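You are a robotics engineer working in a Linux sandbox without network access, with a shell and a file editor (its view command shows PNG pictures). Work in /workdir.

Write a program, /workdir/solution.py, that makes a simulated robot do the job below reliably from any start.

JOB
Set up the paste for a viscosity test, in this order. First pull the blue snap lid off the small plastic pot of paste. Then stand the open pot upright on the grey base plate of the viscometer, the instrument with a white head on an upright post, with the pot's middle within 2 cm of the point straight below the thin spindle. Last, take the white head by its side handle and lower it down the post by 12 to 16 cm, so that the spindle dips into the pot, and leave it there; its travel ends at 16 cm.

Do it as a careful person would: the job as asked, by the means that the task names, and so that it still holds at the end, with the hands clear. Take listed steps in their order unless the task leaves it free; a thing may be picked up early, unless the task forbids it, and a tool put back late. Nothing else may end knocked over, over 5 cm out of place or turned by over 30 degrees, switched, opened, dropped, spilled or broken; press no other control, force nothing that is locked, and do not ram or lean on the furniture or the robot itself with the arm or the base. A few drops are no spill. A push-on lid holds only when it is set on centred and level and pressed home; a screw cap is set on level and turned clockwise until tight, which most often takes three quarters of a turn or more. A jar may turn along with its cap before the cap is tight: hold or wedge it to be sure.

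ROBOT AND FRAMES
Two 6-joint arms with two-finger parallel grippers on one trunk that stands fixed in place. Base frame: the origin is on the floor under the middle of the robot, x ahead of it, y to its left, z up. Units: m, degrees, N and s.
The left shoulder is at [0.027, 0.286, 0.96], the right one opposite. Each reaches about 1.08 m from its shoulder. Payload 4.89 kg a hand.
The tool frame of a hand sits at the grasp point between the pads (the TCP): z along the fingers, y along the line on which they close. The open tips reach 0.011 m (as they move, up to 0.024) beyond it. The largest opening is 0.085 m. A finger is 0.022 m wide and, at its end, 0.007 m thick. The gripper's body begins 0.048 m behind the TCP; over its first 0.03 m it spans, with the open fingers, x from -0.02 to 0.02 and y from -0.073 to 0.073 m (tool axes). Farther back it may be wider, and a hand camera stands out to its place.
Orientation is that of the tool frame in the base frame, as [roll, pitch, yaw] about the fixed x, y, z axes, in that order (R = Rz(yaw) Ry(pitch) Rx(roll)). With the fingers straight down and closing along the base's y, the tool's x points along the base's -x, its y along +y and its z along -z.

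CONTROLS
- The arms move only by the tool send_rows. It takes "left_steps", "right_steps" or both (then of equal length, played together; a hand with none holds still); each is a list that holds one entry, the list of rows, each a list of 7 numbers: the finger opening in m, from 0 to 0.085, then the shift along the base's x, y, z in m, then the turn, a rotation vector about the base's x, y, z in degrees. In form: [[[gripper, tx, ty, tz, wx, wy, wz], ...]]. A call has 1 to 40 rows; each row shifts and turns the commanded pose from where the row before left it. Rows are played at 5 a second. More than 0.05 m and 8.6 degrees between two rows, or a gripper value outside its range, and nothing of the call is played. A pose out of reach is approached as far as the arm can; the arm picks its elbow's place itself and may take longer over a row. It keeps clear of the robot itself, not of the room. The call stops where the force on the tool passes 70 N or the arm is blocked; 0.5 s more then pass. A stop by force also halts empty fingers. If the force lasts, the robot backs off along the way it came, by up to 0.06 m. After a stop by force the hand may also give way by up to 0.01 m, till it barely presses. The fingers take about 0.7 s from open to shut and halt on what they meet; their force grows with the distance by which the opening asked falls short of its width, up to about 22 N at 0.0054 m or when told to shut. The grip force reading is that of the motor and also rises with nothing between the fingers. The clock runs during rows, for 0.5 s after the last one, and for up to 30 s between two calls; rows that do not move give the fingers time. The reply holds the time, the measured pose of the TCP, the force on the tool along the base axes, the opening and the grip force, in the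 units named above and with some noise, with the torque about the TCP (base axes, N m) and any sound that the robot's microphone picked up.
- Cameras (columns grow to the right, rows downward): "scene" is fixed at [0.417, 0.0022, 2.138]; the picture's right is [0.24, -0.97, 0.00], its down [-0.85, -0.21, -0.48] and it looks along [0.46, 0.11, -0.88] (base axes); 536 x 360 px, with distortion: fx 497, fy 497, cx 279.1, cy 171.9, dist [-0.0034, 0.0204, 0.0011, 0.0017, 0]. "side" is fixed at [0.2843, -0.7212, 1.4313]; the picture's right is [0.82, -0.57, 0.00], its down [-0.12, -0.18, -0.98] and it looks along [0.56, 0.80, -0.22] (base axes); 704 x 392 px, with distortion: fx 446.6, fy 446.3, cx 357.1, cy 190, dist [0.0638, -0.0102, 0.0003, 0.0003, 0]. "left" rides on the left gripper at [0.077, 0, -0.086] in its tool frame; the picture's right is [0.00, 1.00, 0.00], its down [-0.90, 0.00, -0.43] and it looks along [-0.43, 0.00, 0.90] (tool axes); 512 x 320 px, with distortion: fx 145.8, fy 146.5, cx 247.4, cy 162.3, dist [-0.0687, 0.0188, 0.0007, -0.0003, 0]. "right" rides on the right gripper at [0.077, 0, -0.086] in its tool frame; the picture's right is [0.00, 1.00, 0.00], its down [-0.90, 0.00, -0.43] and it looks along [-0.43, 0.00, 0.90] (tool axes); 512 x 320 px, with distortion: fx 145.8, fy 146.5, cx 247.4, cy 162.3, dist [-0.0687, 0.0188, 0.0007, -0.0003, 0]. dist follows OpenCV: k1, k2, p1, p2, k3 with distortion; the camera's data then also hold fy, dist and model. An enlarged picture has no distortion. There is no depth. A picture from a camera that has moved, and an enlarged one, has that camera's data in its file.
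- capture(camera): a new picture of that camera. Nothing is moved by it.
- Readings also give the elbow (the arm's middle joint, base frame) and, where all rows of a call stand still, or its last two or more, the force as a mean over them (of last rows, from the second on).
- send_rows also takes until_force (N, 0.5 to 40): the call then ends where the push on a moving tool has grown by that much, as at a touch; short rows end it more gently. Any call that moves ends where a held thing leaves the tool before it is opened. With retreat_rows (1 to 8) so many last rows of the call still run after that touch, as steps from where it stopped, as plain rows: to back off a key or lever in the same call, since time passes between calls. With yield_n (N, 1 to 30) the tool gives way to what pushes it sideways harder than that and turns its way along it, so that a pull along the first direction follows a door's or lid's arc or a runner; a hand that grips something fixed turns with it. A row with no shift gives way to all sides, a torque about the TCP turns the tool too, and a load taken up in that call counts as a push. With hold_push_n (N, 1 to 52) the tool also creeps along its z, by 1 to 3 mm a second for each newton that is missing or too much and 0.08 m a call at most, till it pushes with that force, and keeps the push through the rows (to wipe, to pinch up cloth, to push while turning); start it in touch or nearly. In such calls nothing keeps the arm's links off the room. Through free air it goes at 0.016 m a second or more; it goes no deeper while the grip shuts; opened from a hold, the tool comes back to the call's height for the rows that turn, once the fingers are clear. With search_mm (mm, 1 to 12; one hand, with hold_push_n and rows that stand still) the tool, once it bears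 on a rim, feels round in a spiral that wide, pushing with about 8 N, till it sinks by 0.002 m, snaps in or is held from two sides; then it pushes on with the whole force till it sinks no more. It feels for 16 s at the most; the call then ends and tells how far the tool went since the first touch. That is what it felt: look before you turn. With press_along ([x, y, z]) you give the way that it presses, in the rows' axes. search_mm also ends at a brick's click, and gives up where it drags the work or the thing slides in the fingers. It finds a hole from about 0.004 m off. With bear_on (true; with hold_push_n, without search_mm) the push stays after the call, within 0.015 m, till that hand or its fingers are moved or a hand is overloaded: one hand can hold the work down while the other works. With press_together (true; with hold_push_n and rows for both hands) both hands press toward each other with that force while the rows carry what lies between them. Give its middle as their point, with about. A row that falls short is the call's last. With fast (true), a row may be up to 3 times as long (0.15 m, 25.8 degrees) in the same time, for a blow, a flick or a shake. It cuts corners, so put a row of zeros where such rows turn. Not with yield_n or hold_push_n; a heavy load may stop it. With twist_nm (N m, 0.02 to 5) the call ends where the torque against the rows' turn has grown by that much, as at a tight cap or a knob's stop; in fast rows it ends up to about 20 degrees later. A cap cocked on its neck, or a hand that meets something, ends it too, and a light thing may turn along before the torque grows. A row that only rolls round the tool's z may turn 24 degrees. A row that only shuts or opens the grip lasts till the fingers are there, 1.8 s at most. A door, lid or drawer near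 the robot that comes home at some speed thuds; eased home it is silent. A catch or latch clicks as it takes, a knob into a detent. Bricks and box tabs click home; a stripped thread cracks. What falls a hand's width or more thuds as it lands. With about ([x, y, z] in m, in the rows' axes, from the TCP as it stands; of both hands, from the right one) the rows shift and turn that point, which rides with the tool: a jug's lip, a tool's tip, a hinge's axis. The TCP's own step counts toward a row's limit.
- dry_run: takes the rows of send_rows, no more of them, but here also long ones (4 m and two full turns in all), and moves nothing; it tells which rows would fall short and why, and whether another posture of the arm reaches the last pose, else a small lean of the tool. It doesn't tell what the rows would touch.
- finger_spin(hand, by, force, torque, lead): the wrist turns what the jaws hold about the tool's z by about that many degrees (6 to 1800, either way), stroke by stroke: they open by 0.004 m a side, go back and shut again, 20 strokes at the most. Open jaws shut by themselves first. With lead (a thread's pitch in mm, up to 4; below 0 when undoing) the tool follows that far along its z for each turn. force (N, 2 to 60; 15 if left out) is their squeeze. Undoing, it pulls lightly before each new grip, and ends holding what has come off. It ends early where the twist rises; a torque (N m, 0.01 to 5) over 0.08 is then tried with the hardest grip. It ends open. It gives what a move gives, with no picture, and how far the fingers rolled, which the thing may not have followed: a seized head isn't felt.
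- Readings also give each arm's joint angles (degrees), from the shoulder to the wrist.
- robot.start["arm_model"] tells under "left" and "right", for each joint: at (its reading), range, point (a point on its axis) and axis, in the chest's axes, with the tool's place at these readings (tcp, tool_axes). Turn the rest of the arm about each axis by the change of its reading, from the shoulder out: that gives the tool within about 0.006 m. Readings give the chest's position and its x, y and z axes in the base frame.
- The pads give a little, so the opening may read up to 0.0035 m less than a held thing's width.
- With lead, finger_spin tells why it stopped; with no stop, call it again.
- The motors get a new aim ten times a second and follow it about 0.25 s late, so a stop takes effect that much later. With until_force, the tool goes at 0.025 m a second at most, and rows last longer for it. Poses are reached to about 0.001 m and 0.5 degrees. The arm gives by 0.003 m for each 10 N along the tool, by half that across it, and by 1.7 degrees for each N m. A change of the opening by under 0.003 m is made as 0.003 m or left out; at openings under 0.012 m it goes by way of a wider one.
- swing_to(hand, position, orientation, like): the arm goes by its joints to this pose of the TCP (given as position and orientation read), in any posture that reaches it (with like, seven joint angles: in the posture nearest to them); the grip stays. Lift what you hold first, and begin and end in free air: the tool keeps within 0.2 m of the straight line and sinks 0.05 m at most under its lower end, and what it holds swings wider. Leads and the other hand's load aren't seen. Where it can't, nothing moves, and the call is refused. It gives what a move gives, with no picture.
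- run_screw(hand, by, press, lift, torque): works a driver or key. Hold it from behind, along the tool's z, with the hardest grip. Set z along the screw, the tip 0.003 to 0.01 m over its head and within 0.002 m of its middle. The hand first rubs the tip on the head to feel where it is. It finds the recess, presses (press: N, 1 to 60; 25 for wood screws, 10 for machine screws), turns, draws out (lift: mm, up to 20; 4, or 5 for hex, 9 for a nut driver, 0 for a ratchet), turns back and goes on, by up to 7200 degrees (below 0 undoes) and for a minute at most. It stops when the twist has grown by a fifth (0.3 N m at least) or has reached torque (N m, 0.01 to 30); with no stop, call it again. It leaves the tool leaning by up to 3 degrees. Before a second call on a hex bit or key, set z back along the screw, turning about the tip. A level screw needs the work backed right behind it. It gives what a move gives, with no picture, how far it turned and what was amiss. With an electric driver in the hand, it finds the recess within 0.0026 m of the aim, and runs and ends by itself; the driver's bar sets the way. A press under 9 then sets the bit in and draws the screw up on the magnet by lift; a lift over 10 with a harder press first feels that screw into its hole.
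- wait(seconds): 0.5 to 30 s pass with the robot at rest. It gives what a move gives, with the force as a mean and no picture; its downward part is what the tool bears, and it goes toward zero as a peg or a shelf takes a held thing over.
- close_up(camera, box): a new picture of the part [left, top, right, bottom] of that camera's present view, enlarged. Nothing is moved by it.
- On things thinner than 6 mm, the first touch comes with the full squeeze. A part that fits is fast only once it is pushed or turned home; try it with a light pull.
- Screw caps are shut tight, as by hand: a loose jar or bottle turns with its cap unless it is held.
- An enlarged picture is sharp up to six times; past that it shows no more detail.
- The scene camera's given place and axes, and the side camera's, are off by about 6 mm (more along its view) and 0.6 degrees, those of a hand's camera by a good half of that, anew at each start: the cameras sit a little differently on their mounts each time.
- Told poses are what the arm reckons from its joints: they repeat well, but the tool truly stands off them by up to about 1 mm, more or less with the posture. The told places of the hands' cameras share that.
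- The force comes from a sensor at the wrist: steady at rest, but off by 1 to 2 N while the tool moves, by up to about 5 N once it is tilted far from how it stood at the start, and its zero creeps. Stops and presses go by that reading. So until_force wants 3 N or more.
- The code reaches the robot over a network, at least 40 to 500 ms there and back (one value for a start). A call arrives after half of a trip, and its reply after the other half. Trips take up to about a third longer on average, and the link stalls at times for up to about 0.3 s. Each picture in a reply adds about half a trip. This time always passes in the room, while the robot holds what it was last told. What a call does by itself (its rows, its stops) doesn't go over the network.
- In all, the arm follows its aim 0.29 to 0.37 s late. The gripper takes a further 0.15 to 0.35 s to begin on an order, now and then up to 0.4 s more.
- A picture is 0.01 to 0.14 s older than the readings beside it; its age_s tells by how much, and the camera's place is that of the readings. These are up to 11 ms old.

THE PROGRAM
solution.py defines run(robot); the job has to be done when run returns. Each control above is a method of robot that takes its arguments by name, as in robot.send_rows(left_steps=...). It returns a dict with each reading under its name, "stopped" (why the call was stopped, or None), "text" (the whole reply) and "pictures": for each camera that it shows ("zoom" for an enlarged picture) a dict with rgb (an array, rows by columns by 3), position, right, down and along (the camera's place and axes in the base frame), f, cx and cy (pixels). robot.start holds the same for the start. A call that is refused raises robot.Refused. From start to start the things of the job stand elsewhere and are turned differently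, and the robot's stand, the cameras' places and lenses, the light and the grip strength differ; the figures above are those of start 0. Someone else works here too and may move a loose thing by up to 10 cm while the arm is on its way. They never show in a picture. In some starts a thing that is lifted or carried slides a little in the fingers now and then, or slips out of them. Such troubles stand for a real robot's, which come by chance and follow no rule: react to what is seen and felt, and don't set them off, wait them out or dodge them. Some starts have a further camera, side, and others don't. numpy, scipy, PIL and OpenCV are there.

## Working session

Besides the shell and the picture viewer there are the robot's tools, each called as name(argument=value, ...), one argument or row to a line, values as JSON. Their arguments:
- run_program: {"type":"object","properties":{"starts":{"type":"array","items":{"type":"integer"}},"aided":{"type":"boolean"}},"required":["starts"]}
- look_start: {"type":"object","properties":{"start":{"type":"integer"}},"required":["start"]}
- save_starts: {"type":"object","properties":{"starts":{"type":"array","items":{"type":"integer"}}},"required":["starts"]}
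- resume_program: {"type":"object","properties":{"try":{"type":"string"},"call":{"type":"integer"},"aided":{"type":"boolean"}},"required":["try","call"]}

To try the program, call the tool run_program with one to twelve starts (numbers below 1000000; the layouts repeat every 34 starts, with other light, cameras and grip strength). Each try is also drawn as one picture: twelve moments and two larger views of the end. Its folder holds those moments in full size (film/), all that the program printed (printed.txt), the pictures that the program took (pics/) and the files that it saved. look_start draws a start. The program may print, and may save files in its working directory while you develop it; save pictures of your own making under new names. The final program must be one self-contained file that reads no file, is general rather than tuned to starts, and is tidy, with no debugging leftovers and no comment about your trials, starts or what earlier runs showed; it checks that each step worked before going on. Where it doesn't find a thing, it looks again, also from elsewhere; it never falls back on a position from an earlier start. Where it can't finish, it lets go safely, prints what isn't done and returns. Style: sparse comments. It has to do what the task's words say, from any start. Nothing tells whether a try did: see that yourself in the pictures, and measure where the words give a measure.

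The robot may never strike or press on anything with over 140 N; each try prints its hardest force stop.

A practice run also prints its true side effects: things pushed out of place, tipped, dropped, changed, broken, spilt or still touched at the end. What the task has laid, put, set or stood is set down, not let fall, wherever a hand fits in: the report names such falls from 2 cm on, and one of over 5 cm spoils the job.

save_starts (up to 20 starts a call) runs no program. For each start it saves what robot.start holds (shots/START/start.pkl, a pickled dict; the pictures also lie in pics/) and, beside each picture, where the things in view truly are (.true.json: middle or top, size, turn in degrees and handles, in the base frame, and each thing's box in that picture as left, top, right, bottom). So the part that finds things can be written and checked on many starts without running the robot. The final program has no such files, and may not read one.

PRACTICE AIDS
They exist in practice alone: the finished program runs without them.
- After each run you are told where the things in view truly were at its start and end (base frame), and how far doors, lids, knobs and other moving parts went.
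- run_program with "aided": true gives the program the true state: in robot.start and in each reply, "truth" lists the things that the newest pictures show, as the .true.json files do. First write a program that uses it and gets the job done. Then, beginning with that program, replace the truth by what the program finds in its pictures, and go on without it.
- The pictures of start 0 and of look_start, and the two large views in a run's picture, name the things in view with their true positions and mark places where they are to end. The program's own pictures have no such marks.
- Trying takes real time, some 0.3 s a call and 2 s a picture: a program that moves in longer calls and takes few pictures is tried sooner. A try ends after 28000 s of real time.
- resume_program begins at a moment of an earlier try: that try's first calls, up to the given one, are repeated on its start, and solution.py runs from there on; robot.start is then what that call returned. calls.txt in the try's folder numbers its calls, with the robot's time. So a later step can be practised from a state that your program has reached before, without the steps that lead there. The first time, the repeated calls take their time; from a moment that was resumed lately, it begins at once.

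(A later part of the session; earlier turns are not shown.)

```bash
cd /workdir && wc -l dev/sol.py && sed -n 1,380p dev/sol.py
```

```text
700 dev/sol.py
"""Sets up a pot of paste on a viscometer: lid off, pot under the spindle, head down."""
from itertools import combinations

import cv2
import numpy as np
from scipy.ndimage import map_coordinates
from scipy.optimize import least_squares
from scipy.spatial.transform import Rotation

UP = np.array([0.0, 0.0, 1.0])

# The gripper, in its tool frame.
OPEN = 0.085
CAMERA_MOUNT = np.array([0.077, 0.0, -0.086])
SCREW_HOLES = np.array([[0.02, s * y, z] for s in (-1, 1) for y, z in ((0.0296, -0.0573), (0.024, -0.0639))])

# The pot; heights are above its foot.
POT_WIDTH, LID_WIDTH = 0.067, 0.077
LID_TOP, LID_GRIP, BODY_GRIP = 0.0885, 0.078, 0.04
CLEARANCE = 0.014

# The viscometer, from the point on its plate below the spindle: toward the post, left, up.
BUTTONS, BUTTON_SPACING = np.array([-0.082, 0.0, 0.4245]), 0.044
HANDLE, HANDLE_WIDTH = np.array([0.05, -0.085, 0.434]), 0.0136
PLATE_MIDDLE, PLATE_HALF, PLATE_HEIGHT = np.array([0.0935, 0.0]), np.array([0.1865, 0.1]), 0.016
WORK_SPOT = np.array([-0.23, 0.15, -PLATE_HEIGHT])
DOORSTEP = np.array([[-0.14, 0.0, -PLATE_HEIGHT], [-0.065, 0.0, 0.0]])
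LID_SPOT = np.array([-0.125, 0.255, -PLATE_HEIGHT])
TRAVEL = 0.147

# Places for the left hand to look from (position, yaw, dip); the right hand mirrors them.
LOOKOUTS = [((0.48, 0.22, 1.33), -15, 22), ((0.45, 0.42, 1.25), -30, 45), ((0.5, 0.2, 1.4), 15, 50)]
# The same for watching the viscometer, in its own axes.
WATCH_POSTS = [((-0.27, 0.25, 0.355), -45, 45), ((-0.32, 0.13, 0.33), -22, 40)]


class Trouble(Exception):
    pass


# ---- Geometry

def unit(v):
    return v / np.linalg.norm(v, axis=-1, keepdims=True)


def flat(v):
    return v * [1, 1, 0]


def apart(a, b):
    return np.linalg.norm(flat(a - b))


def grid(*axes):
    return np.stack(np.meshgrid(*axes, indexing="ij"), -1).reshape(-1, len(axes))


def arc(radius, z, angles):
    return np.c_[radius * np.cos(angles), radius * np.sin(angles), np.full(len(angles), z)]


def pointing(yaw, dip, camera_on_top=False):
    """Tool frame with level jaws and the fingers toward yaw, dipped below the horizon."""
    pitch, roll = 90 + dip, 180 * camera_on_top
    return Rotation.from_euler("ZYZ", [yaw, pitch, roll], degrees=True).as_matrix()


# ---- Vision

TURN = np.linspace(0, 2 * np.pi, 49)
BEARINGS = arc(1, 0, TURN[:-1])[:, :2].T
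LID_SHAPE = np.vstack([arc(r, z, TURN) for r, z in ((0.0375, 0), (0.0385, -0.002), (0.0385, -0.009))])


class View:
    def __init__(self, picture, eye=None):
        self.rgb = picture["rgb"].astype(np.float32)
        self.eye = np.array(picture["position"]) if eye is None else eye
        self.axes = np.array([picture[k] for k in ("right", "down", "along")])
        self.f = np.array([picture["f"], picture.get("fy", picture["f"])])
        self.c = np.array([picture["cx"], picture["cy"]])
        self.dist = np.array(picture.get("dist", np.zeros(5)), float)

    def pixels(self, points):
        p = (points - self.eye) @ self.axes.T
        n = p[..., :2] / np.maximum(p[..., 2:], 1e-3)
        k1, k2, p1, p2 = self.dist[:4]
        r = np.minimum((n * n).sum(-1, keepdims=True), 9)
        return self.c + self.f * (n * (1 + k1 * r + k2 * r * r + 2 * (n @ [p2, p1])[..., None]) + r * [p2, p1])

    def rays(self, pixels):
        n = ((np.asarray(pixels, float) - self.c) / self.f).reshape(-1, 1, 2)
        n = cv2.undistortPoints(n, np.eye(3), self.dist)[:, 0]
        return unit(np.c_[n, np.ones(len(n))] @ self.axes)

    def log_colours(self, blur):
        return np.log(cv2.GaussianBlur(self.rgb, (0, 0), blur) + 8)


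def sample(image, pixels, outside=0.0):
    return map_coordinates(image, [pixels[..., 1], pixels[..., 0]], order=1, cval=outside)


def blobs(mask, least):
    count, labels, stats, _ = cv2.connectedComponentsWithStats(mask.astype(np.uint8))
    return [np.argwhere(labels == i)[:, ::-1] for i in range(1, count) if stats[i, cv2.CC_STAT_AREA] >= least]


def camera_mount(view, frame):
    """Where a hand camera really sits, from the screw holes that it sees in the open fingers."""
    grey = cv2.GaussianBlur(np.log(np.minimum(view.rgb.mean(2), 90) + 4), (0, 0), 2)
    uu, uv, vv = (cv2.Sobel(grey, cv2.CV_32F, *order) for order in ((2, 0), (1, 1), (0, 2)))
    pits = np.maximum(uu + vv - np.hypot(uu - vv, 2 * uv), 0)
    pits = cv2.GaussianBlur(pits / (pits + 0.15), (0, 0), 1)[:-4]
    best = CAMERA_MOUNT
    for span, count in ((0.016, 41), (0.0012, 13)):
        mounts = best + grid(*[np.linspace(-span, span, count)] * 3)
        holes = view.pixels(view.eye + (SCREW_HOLES - mounts[:, None]) @ frame.T)
        score = sample(pits, holes, 0.25).sum(1) - 1500 * ((mounts - CAMERA_MOUNT) ** 2).sum(1)
        best = mounts[score.argmax()]
    return best


def find_lids(view):
    """Middles of the tops of blue things with the lid's outline, best first; their size gives the range."""
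    r, g, b = view.log_colours(0.8).transpose(2, 0, 1)
    blue = (g - r > 0.4 * (b - r)) & (b > g) & (b > np.log(45))
    found = []
    for level in (0.24, 0.32, 0.42):
        mask = cv2.morphologyEx((blue & (b - r > level)).astype(np.uint8), cv2.MORPH_OPEN, np.ones((3, 3)))
        for blob in blobs(mask, 40):
            extent = (blob @ BEARINGS).max(0) + 0.5
            width = (extent + np.roll(extent, len(extent) // 2)).max()
            guess = view.eye + view.rays(blob.mean(0))[0] * LID_WIDTH * view.f[0] / width
            fit = least_squares(lambda p: (view.pixels(p + LID_SHAPE) @ BEARINGS).max(0) - extent,
                                guess, loss="soft_l1", x_scale=0.01, max_nfev=30)
            misfit = np.abs(fit.fun).mean() / width
            area = cv2.contourArea(cv2.convexHull(view.pixels(fit.x + LID_SHAPE).astype(np.float32)))
            if misfit < 0.01 + 0.2 / width and len(blob) > 0.8 * area:
                found.append((misfit, fit.x))
    return [top for _, top in sorted(found, key=lambda item: item[0])]


def pot_edges(distance, closed):
    """Short pieces of the rim, foot and flanks of a pot seen from +x."""
    half = np.arccos(min(0.033 / distance, 0.9))
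    z = np.linspace(0.005, 0.075, 13)
    rim = arc(0.037, 0.0875, TURN) if closed else arc(0.0348, 0.0848, TURN)
    lines = [rim, arc(0.0315, 0.0005, np.linspace(-half, half, 17))]
    lines += [arc(0.032 + 0.025 * z, z, np.full(len(z), angle)) for angle in (-half, half)]
    return np.concatenate([np.stack([line[:-1], line[1:]], 1) for line in lines])


def fit_pot(view, foot, moves, spans, closed=False):
    """Foot, lean and score of the pot that best fits the picture's edges.

    Each row of moves is a shift and a turn about the pot's middle, searched over its span."""
    middle = foot + BODY_GRIP * UP
    shape = pot_edges(apart(middle, view.eye), closed) - BODY_GRIP * UP
    best = np.zeros(len(spans))
    for step, reach in ((0.003, spans), (0.001, [0.004] * len(spans))):
        amounts = best + grid(*[np.arange(-span, span + 1e-6, step) for span in reach])
        middles, leans = middle + amounts @ moves[:, :3], amounts @ moves[:, 3:]
        toward = view.eye - middles
        turns = Rotation.from_rotvec(leans) * Rotation.from_rotvec(np.outer(np.arctan2(toward[:, 1], toward[:, 0]), UP))
        ends = view.pixels(np.einsum("nij,pej->npei", turns.as_matrix(), shape) + middles[:, None, None])
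        places, t = ends.mean(2).astype(np.float32), unit(ends[:, :, 1] - ends[:, :, 0])
        blur = max(1.0, float(0.4 * step * view.f[0] / np.linalg.norm(middle - view.eye)))
        image = view.log_colours(blur) * blur
        du, dv = (cv2.remap(cv2.Sobel(image, cv2.CV_32F, *order), places, None, cv2.INTER_LINEAR)
                  for order in ((1, 0), (0, 1)))
        across = np.linalg.norm(du * t[..., 1:] - dv * t[..., :1], axis=2)
        along = np.linalg.norm(du * t[..., :1] + dv * t[..., 1:], axis=2)
        edge = np.maximum(across - 3 * along, 0)
        score = (edge / (edge + 0.1)).mean(1)
        i = score.argmax()
        best = amounts[i]
    return middles[i] - turns[i].apply(BODY_GRIP * UP), leans[i], score[i]


def is_covered(view, foot):
    """Whether something blue hides the far half of the pot's mouth."""
    x, y, _ = foot - view.eye
    mouth = np.vstack([arc(r, 0.085, np.arctan2(y, x) + np.linspace(-1.3, 1.3, 15)) for r in (0.012, 0.02, 0.028)])
    r, _, b = view.log_colours(1).transpose(2, 0, 1)
    return (sample(b - r, view.pixels(foot + mouth)) > 0.27).mean() > 0.25


def spots(strength, level):
    found = []
    for blob in blobs(strength > level, 2):
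        values = strength[blob[:, 1], blob[:, 0]]
        weight = np.clip(values / values.max() - 0.4, 0, 0.2)
        found.append((weight @ blob / weight.sum(), np.sqrt(np.count_nonzero(weight))))
    return found


def button_rays(view):
    """Rays to each red spot and green spot that lie side by side on a light face."""
    r, g, b = view.log_colours(0.6).transpose(2, 0, 1)
    greens = spots(g - np.maximum(r, (r + b) / 2), 0.11)
    pairs = []
    for red, size in spots(r - np.maximum(g, b), 0.2):
        for green, other in greens:
            if 0.4 < other / size < 2 and 1.3 < np.linalg.norm(red - green) / size < 5:
                face, *buttons = sample(g, np.array([(red + green) / 2, red, green]))
                if face > max(buttons) + 0.1:
                    pairs.append(view.rays([red, green]))
    return pairs


def nearest_point(origins, rays):
    across = np.eye(3) - rays[:, :, None] * rays[:, None, :]
    point = np.linalg.lstsq(across.sum(0), (across @ origins[:, :, None]).sum(0), rcond=None)[0][:, 0]
    return point, np.linalg.norm(across @ (point - origins)[:, :, None], axis=1).max()


def find_buttons(views):
    """Middle of the viscometer's two buttons and the way from green to red, or None."""
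    found = []
    for (a, pairs_a), (b, pairs_b) in combinations([(view, button_rays(view)) for view in views], 2):
        eyes = np.array([a.eye, b.eye])
        for rays in (np.stack([one, two], 1) for one in pairs_a for two in pairs_b):
            (red, miss_red), (green, miss_green) = (nearest_point(eyes, pair) for pair in rays)
            middle, span = (red + green) / 2, red - green
            if (max(miss_red, miss_green) < 0.02 and abs(np.linalg.norm(span) - BUTTON_SPACING) < 0.008
                    and abs(span[2]) < 0.012 and span[1] > 0.025 and 0.65 < middle[0] < 1.15 and abs(middle[1]) < 0.45):
                found.append((middle, unit(flat(span))))
    return max(found, key=lambda item: item[0][2], default=None)


# ---- The arms

class Arm:
    def __init__(self, robot, name):
        self.robot, self.name = robot, name
        self.side = 1 if name == "left" else -1
        self.opening, self.carrying = OPEN, False
        self.note(robot.start)
        self.first_frame = self.frame
        self.first_view = View(robot.start["pictures"][name], np.zeros(3))
        self.mount = camera_mount(self.first_view, self.frame)

    def note(self, reply):
        self.position = np.array(reply[self.name + "_position"])
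        self.frame = Rotation.from_euler("xyz", reply[self.name + "_orientation"], degrees=True).as_matrix()
        self.gap = reply[self.name + "_finger_gap"]
        self.flipped = reply[self.name + "_joint angles"][5] < 0
        return reply

    @property
    def ahead(self):
        return self.frame[:, 2]

    @property
    def base(self):
        return np.array([0.06, 0.42 * self.side, 0.96])

    def bearing(self, point):
        x, y, _ = point - self.base
        return np.degrees(np.arctan2(y, x))

    def posture(self, position, frame, flipped=False, slack=0.0):
        """Joint angles for a pose, and whether it is in reach."""
        upper, fore = 0.425, 0.392
        wrist = position - 0.242 * frame[:, 2] - self.base
        heading = np.arctan2(wrist[1], wrist[0]) + self.side * np.arcsin(0.134 / np.hypot(*wrist[:2]))
        out = np.array([np.cos(heading), np.sin(heading), 0])
        normal = np.cross(UP, out)
        bend = np.arccos(-self.side * frame[:, 2] @ normal) * (-1 if flipped else 1)
        link = np.cross(frame[:, 2], normal) / np.sin(bend)
        r, h = (wrist - 0.1 * link) @ out, (wrist - 0.1 * link)[2]
        elbow = np.arccos(np.clip((r * r + h * h - upper ** 2 - fore ** 2) / (2 * upper * fore), -1, 1))
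        lift = np.arctan2(r, h) - np.arctan2(fore * np.sin(elbow), upper + fore * np.cos(elbow))
        pitch = (np.degrees(lift + elbow - np.arctan2(link @ out, link[2])) + 160) % 360 - 70
        roll = -self.side * np.arctan2(frame[:, 1] @ link, -frame[:, 0] @ link)
        joints = np.degrees([-self.side * heading, lift, 0, elbow, np.radians(pitch), bend, roll])
        return joints, np.hypot(r, h) < 0.803 + slack

    def send(self, rows, **options):
        rows = [[self.opening, *map(float, row)] for row in rows] + [[self.opening] + [0.0] * 6] * 2
        for i in range(0, len(rows), 40):
            reply = self.note(self.robot.send_rows(**{self.name + "_steps": [rows[i:i + 40]]}, **options))
            if reply["stopped"]:
                break
        return reply

    def glide(self, *points, frame=None, step=0.04, **options):
        """Goes through the points, turning to the frame on the last leg. Tells whether it went all the way."""
        rows, start = [], self.position
        for point in points:
            turn = np.zeros(3)
            if frame is not None and point is points[-1]:
                turn = Rotation.from_matrix(frame @ self.frame.T).as_rotvec(degrees=True)
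            count = int(max(np.linalg.norm(point - start) / step, np.linalg.norm(turn) / 8)) + 1
            rows += [np.r_[point - start, turn] / count] * count
            start = point
        return not self.send(rows, **options)["stopped"] and np.linalg.norm(self.position - start) < 0.015

    def go(self, point, frame=None, step=0.04):
        if np.linalg.norm(point - self.position) < 0.003 and (frame is None or np.abs(frame - self.frame).max() < 0.02):
            return
        if not self.glide(point, frame=frame, step=step):
            raise Trouble(f"the {self.name} arm was stopped on its way")

    def swing(self, position, frame, flipped):
        angles = Rotation.from_matrix(frame).as_euler("xyz", degrees=True)
        like, _ = self.posture(position, frame, flipped)
        self.note(self.robot.swing_to(hand=self.name, position=position.tolist(), orientation=angles.tolist(),
                                      like=like.tolist()))
        if np.linalg.norm(self.position - position) > 0.015:
            raise Trouble(f"the {self.name} arm was stopped in its swing")

    def rest(self, flipped=False):
        """Draws back from the bench. With the wrist flipped, the hand can lie level close above the bench."""
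        poses = {False: (np.array([0.45, 0.45 * self.side, 1.25]), pointing(0, 90)),
                 True: (np.array([0.55, 0.35 * self.side, 1.15]), pointing(-20 * self.side, 12, True))}
        self.go(*poses[self.flipped])
        if flipped != self.flipped:
            self.swing(*poses[flipped], flipped)

    def fingers(self, opening, **options):
        self.opening = opening
        self.send([np.zeros(6)] * 2, **options)

    def holds(self, width):
        return abs(self.gap - width) < 0.0045

    def grip(self, width, **options):
        self.fingers(max(width - 0.011, 0), **options)
        return self.holds(width)

    def set_down(self, drop):
        """Lowers until what it holds touches, which is expected after the given drop."""
        if drop > 0.025:
            self.glide(self.position - (drop - 0.015) * UP)
        self.glide(self.position - 0.05 * UP, step=0.003, until_force=4)

    def release(self, back, opening=OPEN):
        self.fingers(opening)
        self.carrying = False
        self.go(self.position - back * self.ahead, step=0.025)

    def look(self, at=None, radius=0.0):
        eye = self.position + self.frame @ self.mount
        if at is None:
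            return View(self.robot.capture(camera=self.name)["pictures"][self.name], eye)
        size = np.array(self.first_view.rgb.shape[1::-1])
        half = size / 2 * np.clip(self.first_view.f[1] * radius / np.linalg.norm(at - eye) / (size[1] / 2), 1 / 6, 0.8)
        middle = np.clip(self.first_view.pixels(self.first_frame @ self.frame.T @ (at - eye)), half, size - half)
        box = [int(edge) for edge in np.r_[middle - half, middle + half]]
        return View(self.robot.close_up(camera=self.name, box=box)["pictures"]["zoom"], eye)


# ---- The job

class Job:
    """Places of the pot are those of the middle of its foot."""

    def __init__(self, robot):
        self.robot = robot
        self.left, self.right = self.arms = Arm(robot, "left"), Arm(robot, "right")
        self.spot = self.axes = self.pot = None

    def place(self, offset):
        return self.spot + offset @ self.axes

    def offset(self, point):
        return self.axes @ (point - self.spot)

    def floor(self, point, margin=0.0):
        """Height of the plate or the bench below a point."""
        on_plate = (np.abs(self.offset(point)[:2] - PLATE_MIDDLE) < PLATE_HALF + margin).all()
        return self.spot[2] - (0 if on_plate else PLATE_HEIGHT)

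    def fixed_views(self):
        for name in ("scene", "side"):
            if name in self.robot.start["pictures"]:
                yield View(self.robot.capture(camera=name)["pictures"][name])
```

```bash
cd /workdir && sed -n 380,800p dev/sol.py
```

```text
                yield View(self.robot.capture(camera=name)["pictures"][name])

    def go_to_lookout(self, position, yaw, dip):
        for arm in self.arms:
            arm.go(np.array(position) * [1, arm.side, 1], frame=pointing(yaw * arm.side, dip))

    def go_to_post(self, offset, yaw, dip):
        self.left.go(self.place(np.array(offset)), frame=self.axes.T @ pointing(yaw, dip))

    # -- Finding things

    def find_viscometer(self):
        for lookout in LOOKOUTS:
            self.go_to_lookout(*lookout)
            rough = find_buttons([*self.fixed_views(), *(arm.look() for arm in self.arms)])
            if rough is None:
                continue
            for arm in self.arms:
                arm.go(rough[0] + [-0.19, 0.15 * arm.side, -0.02], frame=pointing(-35 * arm.side, 38))
            fine = find_buttons([arm.look(rough[0], 0.07) for arm in self.arms])
            if fine is not None:
                middle, left = fine
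                self.axes = np.array([np.cross(left, UP), left, UP])
                self.spot = middle - BUTTONS @ self.axes
                return
        raise Trouble("the viscometer was not found")

    def closed_pot_in(self, view, near, within):
        """The closed pot in a picture from afar, where the lid's size only tells the range roughly."""
        level = self.spot[2] - PLATE_HEIGHT + LID_TOP
        for top in find_lids(view):
            stretch = (level - view.eye[2]) / (top[2] - view.eye[2])
            foot = view.eye + stretch * (top - view.eye) - LID_TOP * UP
            if 0.75 < stretch < 1.3 and apart(foot, near) < within:
                return foot
        return None

    def search_closed_pot(self):
        for lookout in [None] + LOOKOUTS:
            for arm in self.arms:
                arm.rest()
            if lookout:
                self.go_to_lookout(*lookout)
            for views in (self.fixed_views(), (arm.look() for arm in self.arms)):
                for view in views:
                    foot = self.closed_pot_in(view, self.spot, 0.9)
                    if foot is not None:
                        return foot
        raise Trouble("no upright pot with a blue lid was found")

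    def see_closed_pot(self, arm):
        for top in find_lids(arm.look(self.pot + LID_TOP * UP, 0.07)):
            if np.linalg.norm(top - LID_TOP * UP - self.pot) < 0.05:
                return top - LID_TOP * UP
        return self.closed_pot_in(arm.look(), self.pot, 0.2)

    def see_open_pot(self, arm):
        for radius, span in ((0.08, 0.03), (0.18, 0.12)):
            view = arm.look(self.pot + BODY_GRIP * UP, radius)
            fits = [fit_pot(view, flat(self.pot) + z * UP, np.eye(6)[:3], [span, span, 0])
                    for z in (self.spot[2], self.spot[2] - PLATE_HEIGHT)]
            foot, _, score = fit_pot(view, max(fits, key=lambda fit: fit[2])[0], np.eye(6)[:3], [0.009, 0.009, 0.003])
            if score > 0.52 and abs(foot[2] - self.floor(foot)) < 0.008:
                return foot
        return None

    def watch_open_pot(self):
        for post in WATCH_POSTS:
            self.go_to_post(*post)
            foot = self.see_open_pot(self.left)
            if foot is not None:
                return foot
        return None

    def find_open_pot(self):
        foot = self.see_open_pot(self.right)
        if foot is None:
            foot = self.watch_open_pot()
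        if foot is None:
            raise Trouble("the open pot was not found standing upright")
        return foot

    def head_travel(self, expected):
        top = self.place(BUTTONS)
        for post in WATCH_POSTS:
            self.go_to_post(*post)
            for at, radius in ((top - expected * UP, 0.06), (top - 0.08 * UP, 0.14)):
                view = self.left.look(at, radius)
                for rays in button_rays(view):
                    point, miss = nearest_point(np.array([view.eye, top]), np.array([unit(rays.sum(0)), UP]))
                    if miss < 0.01 and -0.02 < top[2] - point[2] < 0.18:
                        return top[2] - point[2]
        raise Trouble("the head's buttons cannot be seen")

    def pot_in_hand(self, arm, height, closed):
        """Foot of the held pot, which can slide and swing between the pads, and its lowest point's height."""
        axis, usual = arm.frame[:, 1], arm.position - height * UP
        moves = np.array([[*np.cross(axis, UP), 0, 0, 0], [*UP, 0, 0, 0], [0, 0, 0, *(20 * axis)]])
        foot, lean, score = fit_pot(arm.look(), usual - 0.018 * UP, moves, [0.012, 0.018, 0.03], closed)
        if score < 0.5:
            return usual, usual[2] - 0.01
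        return foot, foot[2] - POT_WIDTH / 2 * np.sin(max(np.linalg.norm(lean) - 0.15, 0))

    # -- Handling the pot

    def take(self, arm, frame, height, width, see, stops):
        """Closes in on the pot along the fingers with a look at each stop, and grips it.

        If that fails, the hand is left clear and self.pot is the pot's new place, or None."""
        for back in stops:
            arm.go(self.pot + height * UP - back * frame[:, 2], frame=frame)
            expected, self.pot = self.pot, see(arm)
            if (self.pot is None or apart(self.pot, expected) > (0.04 if back == stops[0] else 0.01)
                    or not arm.posture(self.pot + height * UP, frame, arm.flipped, slack=0.003)[1]):
                arm.go(arm.position - (stops[0] - back) * arm.ahead)
                return False
        if arm.glide(self.pot + height * UP, frame=frame, step=0.01, until_force=5) and arm.grip(width):
            arm.carrying = True
            return True
        arm.release(stops[0])
        self.pot = see(arm)
        return False

    def carry(self, arm, route, frame, closed):
        """Carries the pot low along the route, with a look at each stop at how it sits, and stands it down.

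        It is stood down early where it has slid far in the fingers or has met the plate's edge."""
        height, width = (LID_GRIP, LID_WIDTH) if closed else (BODY_GRIP, POT_WIDTH)
        foot, lowest = self.pot, self.pot[2]
        for _ in range(len(route) + 4):
            way = flat(route[0] - foot)
            floor = max(self.floor(foot + part * way, 0.04) for part in np.linspace(0, 1, 6))
            raised = arm.position + (floor + CLEARANCE - lowest) * UP
            if floor <= self.floor(foot):
                turn = Rotation.from_matrix(frame @ arm.frame.T).as_rotvec() / len(route)
                arm.glide(raised, raised + way, frame=Rotation.from_rotvec(turn).as_matrix() @ arm.frame, step=0.02)
                route = route[1:]
            elif lowest < floor + CLEARANCE / 2:
                arm.glide(raised)
            elif arm.glide(raised + way, step=0.005, until_force=4):
                route = route[1:]
            else:
                arm.glide(raised, step=0.01)
                route = []
            if not arm.holds(width):
                foot = arm.position
                break
            foot, lowest = self.pot_in_hand(arm, height, closed)
            if not route or arm.position[2] - foot[2] > height + 0.025:
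                break
        if arm.holds(width):
            arm.set_down(lowest - self.floor(foot))
        self.pot = flat(foot) + self.floor(foot) * UP
        arm.release(0.11)

    def fetching_frame(self, arm):
        # Far from the viscometer other things may stand close behind the pot: there, come from the inner side.
        direct = arm.bearing(self.pot)
        turn = 70 * arm.side * np.clip((arm.side * self.offset(self.pot)[1] - 0.3) / 0.15, 0, 1)
        for yaw in np.linspace(direct + turn, direct, 4):
            for dip in (60, 52, 45) if yaw != direct else (60, 52, 45, 38, 32):
                if arm.posture(self.pot + LID_GRIP * UP, pointing(yaw, dip))[1]:
                    return pointing(yaw, dip), dip
        raise Trouble("the pot is out of reach")

    def fetch(self):
        """Brings the closed pot to where both hands have room."""
        ahead, left, _ = self.offset(self.pot)
        arm, idle = (self.left, self.right) if left > -0.06 else (self.right, self.left)
        idle.rest()
        if arm.flipped or arm.ahead[2] < -0.95:
            arm.rest()
        frame, dip = self.fetching_frame(arm)
        if not self.take(arm, frame, LID_GRIP, LID_WIDTH, self.see_closed_pot, (0.15, 0.07)):
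            return
        corners = [self.pot, self.place(WORK_SPOT)]
        if abs(left) < 0.2 and ahead > -0.16:
            corners.insert(1, self.place(np.array([-0.17, left + 0.015 * np.sign(left), 0])))
        route = [p for a, b in zip(corners, corners[1:]) for p in np.linspace(a, b, int(apart(a, b) / 0.15) + 2)[1:]]
        self.carry(arm, route, pointing(arm.bearing(route[-1]), dip), closed=True)
        self.pot = self.see_closed_pot(arm)

    def pull_lid(self):
        """The right hand holds the pot; the left pulls the lid off and lays it down. Tells whether the pot is open."""
        left, right = self.arms
        if not right.flipped:
            right.rest()
        left.go(self.pot + 0.21 * UP, frame=pointing(-135, 90))
        if not right.flipped:
            right.rest(flipped=True)
        if not self.take(right, pointing(45, 12, True), BODY_GRIP, POT_WIDTH, self.see_closed_pot, (0.16, 0.08)):
            return False
        # A lid that has fallen back askew may only be reached with the jaws turned.
        for yaw in (-135, -135, -135, -100, -170):
            taken = self.take(left, pointing(yaw, 90), LID_TOP - 0.002, LID_WIDTH, self.see_closed_pot, (0.045,))
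            laid_aside = taken and self.lay_lid_aside()
            self.pot = flat(right.position) + self.floor(right.position) * UP
            if not right.grip(POT_WIDTH):
                break
            if laid_aside or not is_covered(right.look(), self.pot):
                return True
        right.release(0.16)
        return False

    def lay_lid_aside(self):
        """Tells whether the lid stayed in the fingers till it was away from the pot."""
        left, goal = self.left, self.place(LID_SPOT)
        popped = "pop" in left.send([[0, 0, 0.004, 0, 0, 0]] * 5)["text"]
        over, away = left.position + 0.008 * UP, unit(flat(goal - left.position))
        # Without the pop the lid may still be on, so then the hand first feels whether it is free.
        free = popped or left.glide(over + 0.01 * away, step=0.005, until_force=5)
        if free and left.holds(LID_WIDTH):
            left.glide(over + 0.01 * away, over + 0.1 * away, goal + 0.03 * UP)
        arrived = left.holds(LID_WIDTH) and apart(left.position, over) > 0.08
        if left.holds(LID_WIDTH):
            left.set_down(0)
        left.release(0.03)
        left.go(flat(left.position) + (goal[2] + 0.21) * UP)
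        return arrived

    # -- The three steps

    def take_lid_off(self):
        for _ in range(10):
            if self.pot is None:
                self.pot = self.search_closed_pot()
            if apart(self.pot, self.place(WORK_SPOT)) > 0.02:
                self.fetch()
            elif self.pull_lid():
                return
        raise Trouble("the lid did not come off")

    def stand_pot(self):
        right = self.right
        for _ in range(8):
            self.go_to_post(*WATCH_POSTS[0])
            if not right.carrying:
                near = self.pot
                if not right.flipped:
                    right.rest(flipped=True)
                frame = pointing(right.bearing(near), 12, True)
                if not self.take(right, frame, BODY_GRIP, POT_WIDTH, self.see_open_pot, (0.18, 0.09)):
                    if self.pot is None:
                        self.pot = near
                        self.pot = self.find_open_pot()
                    continue
            route = [self.spot]
            if self.floor(self.pot) < self.spot[2]:
                route = [self.place(offset) for offset in DOORSTEP] + route
            self.carry(right, route, pointing(right.bearing(self.spot), 12, True), closed=False)
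            self.pot = self.find_open_pot()
            if apart(self.pot, self.spot) < 0.009:
                return
        raise Trouble("the pot does not stand under the spindle")

    def take_handle(self, travel):
        right = self.right
        frame = self.axes.T @ pointing(40, 8)
        grip = self.place(HANDLE) - travel * UP - 0.008 * frame[:, 2]
        right.opening = 0.04
        right.go(grip - 0.2 * frame[:, 2], frame=frame)
        right.go(grip - 0.05 * frame[:, 2], frame=frame)
        return right.glide(grip, step=0.01, until_force=6) and right.grip(HANDLE_WIDTH)

    def lower_head(self):
        """Tells whether the head is down with the spindle in the pot; if the pot has moved, the head stays up."""
        right = self.right
        stood, zero, travel = self.watch_open_pot(), self.head_travel(0), 0.0
        right.go(right.position - 0.1 * right.ahead + 0.05 * UP)
        right.rest()

        def pot_in_place():
            now = self.watch_open_pot()
            if now is not None:
                self.pot = now
            return now is not None and stood is not None and apart(now, stood) < 0.01

        for _ in range(4):
            if self.take_handle(travel):
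                goal = TRAVEL + 0.003 if pot_in_place() else 0.0
                right.glide(right.position - (goal - travel) * UP, step=0.005, until_force=20)
            right.release(0.14, opening=0.04)
            travel = self.head_travel(TRAVEL) - zero
            in_place = pot_in_place()
            if in_place and abs(travel - TRAVEL) < 0.01:
                print(f"Done: the pot stands under the spindle and the head is {100 * travel:.1f} cm down.")
                return True
            if not in_place and travel < 0.02:
                right.opening = OPEN
                return False
        raise Trouble(f"the head is {100 * travel:.1f} cm down")

    def let_go(self):
        for arm in self.arms:
            try:
                if arm.carrying:
                    arm.glide(arm.position - 0.12 * UP, step=0.004, until_force=4)
                if arm.opening < OPEN:
                    arm.release(0.12, opening=min(arm.gap + 0.025, OPEN))
            except (Trouble, self.robot.Refused):
                pass


def run(robot):
    job = Job(robot)
    to_do = ["pull the lid off", "stand the pot under the spindle", "lower the head"]
    done = 0
    try:
        job.find_viscometer()
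        job.take_lid_off()
        for _ in range(3):
            done = 1
            job.stand_pot()
            done = 2
            if job.lower_head():
                return
        done = 1
        raise Trouble("the pot does not stay in place")
    except (Trouble, robot.Refused) as trouble:
        job.let_go()
        print(f"Not done: {', '.join(to_do[done:])} ({trouble}).")
```

```bash
cd /workdir && cp dev/sol.py dev/sol_v3.py && cp dev/sol.py solution.py && awk 'length>120' solution.py | wc -l && cat dev/harness.py | head -80 && cat dev/t_reach.py
```

```text
0


# ======== practice harness ========
import pickle as _pk, sys as _sys
np.set_printoptions(precision=4, suppress=True, linewidth=200)
_LOG = []
def _log(*a):
    with open('log.txt', 'a') as f: print(*a, file=f)
def _chain():
    f = _sys._getframe(2); o = []
    while f and f.f_code.co_name != 'run':
        if not f.f_code.co_name.startswith(('<', '_', 'w_')) and f.f_code.co_name not in ('send', 'glide', 'go'): o.append(f.f_code.co_name)
        f = f.f_back
    return '>'.join(o[::-1][-3:])
class _Proxy:
    def __init__(s, r): s._r = r; s.start = r.start; s.Refused = r.Refused; s.T = {}; s.st = dict(r.start); s.n = 0; s._truth(r.start)
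    def _truth(s, r):
        for t in r.get('truth', []): s.T[t['name']] = t
        n = [t['name'] for t in r.get('truth', [])]
        return ' '.join(f"{k[-3:]}={s.T[k]['centre']}/{s.T[k].get('tilt')}" for k in ('mixing cup', 'lid') if k in n)
    def __getattr__(s, name):
        def call(**kw):
            s.n += 1
            try: r = getattr(s._r, name)(**kw)
            except s.Refused as e: _log(s.n, _chain(), name, 'REFUSED', e); raise
            tr = s._truth(r); s.st.update({k: v for k, v in r.items() if k.startswith(('left_', 'right_', 'time'))})
            if name in ('capture', 'close_up'):
                _LOG.append(dict(n=s.n, tag=_chain(), cam=kw['camera'], pic=list(r['pictures'].values())[0], T=dict(s.T), st=dict(s.st)))
                _log(s.n, _chain(), name, kw['camera'], tr)
            else:
                h = kw.get('hand') or ('left' if 'left_steps' in kw else 'right')
                extra = [l[:60] for l in r['text'].split('\n') if l.startswith(('heard',))]
                _log(s.n, f"t{r['time_s']}", _chain(), h[0], r[h + '_position'], 'F', r[h + '_force'], 'g', r[h + '_finger_gap'], tr, ('STOP ' + r['stopped'][:110]) if r['stopped'] else '', extra or '')
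            return r
        return call
def _wrap(f, name):
    def w_(*a, **k):
        r = f(*a, **k); _log('      ', name, '->', r); return r
    return w_
fit_pot = _wrap(fit_pot, 'fit_pot'); find_lids = _wrap(find_lids, 'find_lids'); find_buttons = _wrap(find_buttons, 'find_buttons')
Job.head_travel = _wrap(Job.head_travel, 'travel')
_run = run
def run(robot):
    p = _Proxy(robot)
    for c, pic in robot.start['pictures'].items(): _LOG.append(dict(n=0, tag='start', cam=c, pic=pic, T=dict(p.T), st=dict(p.st)))
    try: _run(p)
    finally:
        _pk.dump(_LOG, open('data.pkl', 'wb')); print('calls', p.n, 'time', p.st['time_s'])
import sys,numpy as np
sys.path.insert(0,'dev'); import sol
class A(sol.Arm):
    def __init__(s,side): s.side=side
r=A(-1)
def maxreach(a,z,dip,flipped,top,dyaw=0,b=24):
    best=0
    for d in np.arange(0.85,1.15,0.002):
        p=a.base*[1,1,0]+d*np.array([np.cos(np.radians(b)),np.sin(np.radians(b)),0])+z*sol.UP
        if a.posture(p,sol.pointing(b+dyaw,dip,top),flipped)[1]: best=d
    return round(best,3)
for dip in (0,6,12,20,30,40,50,60):
    print(dip,[maxreach(r,0.886,dip,True,True,dy) for dy in (-10,0,10)],[maxreach(r,0.886,dip,False,False,dy) for dy in (-10,0,10)],[maxreach(r,0.915,dip,False,False,dy) for dy in (0,)])
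```

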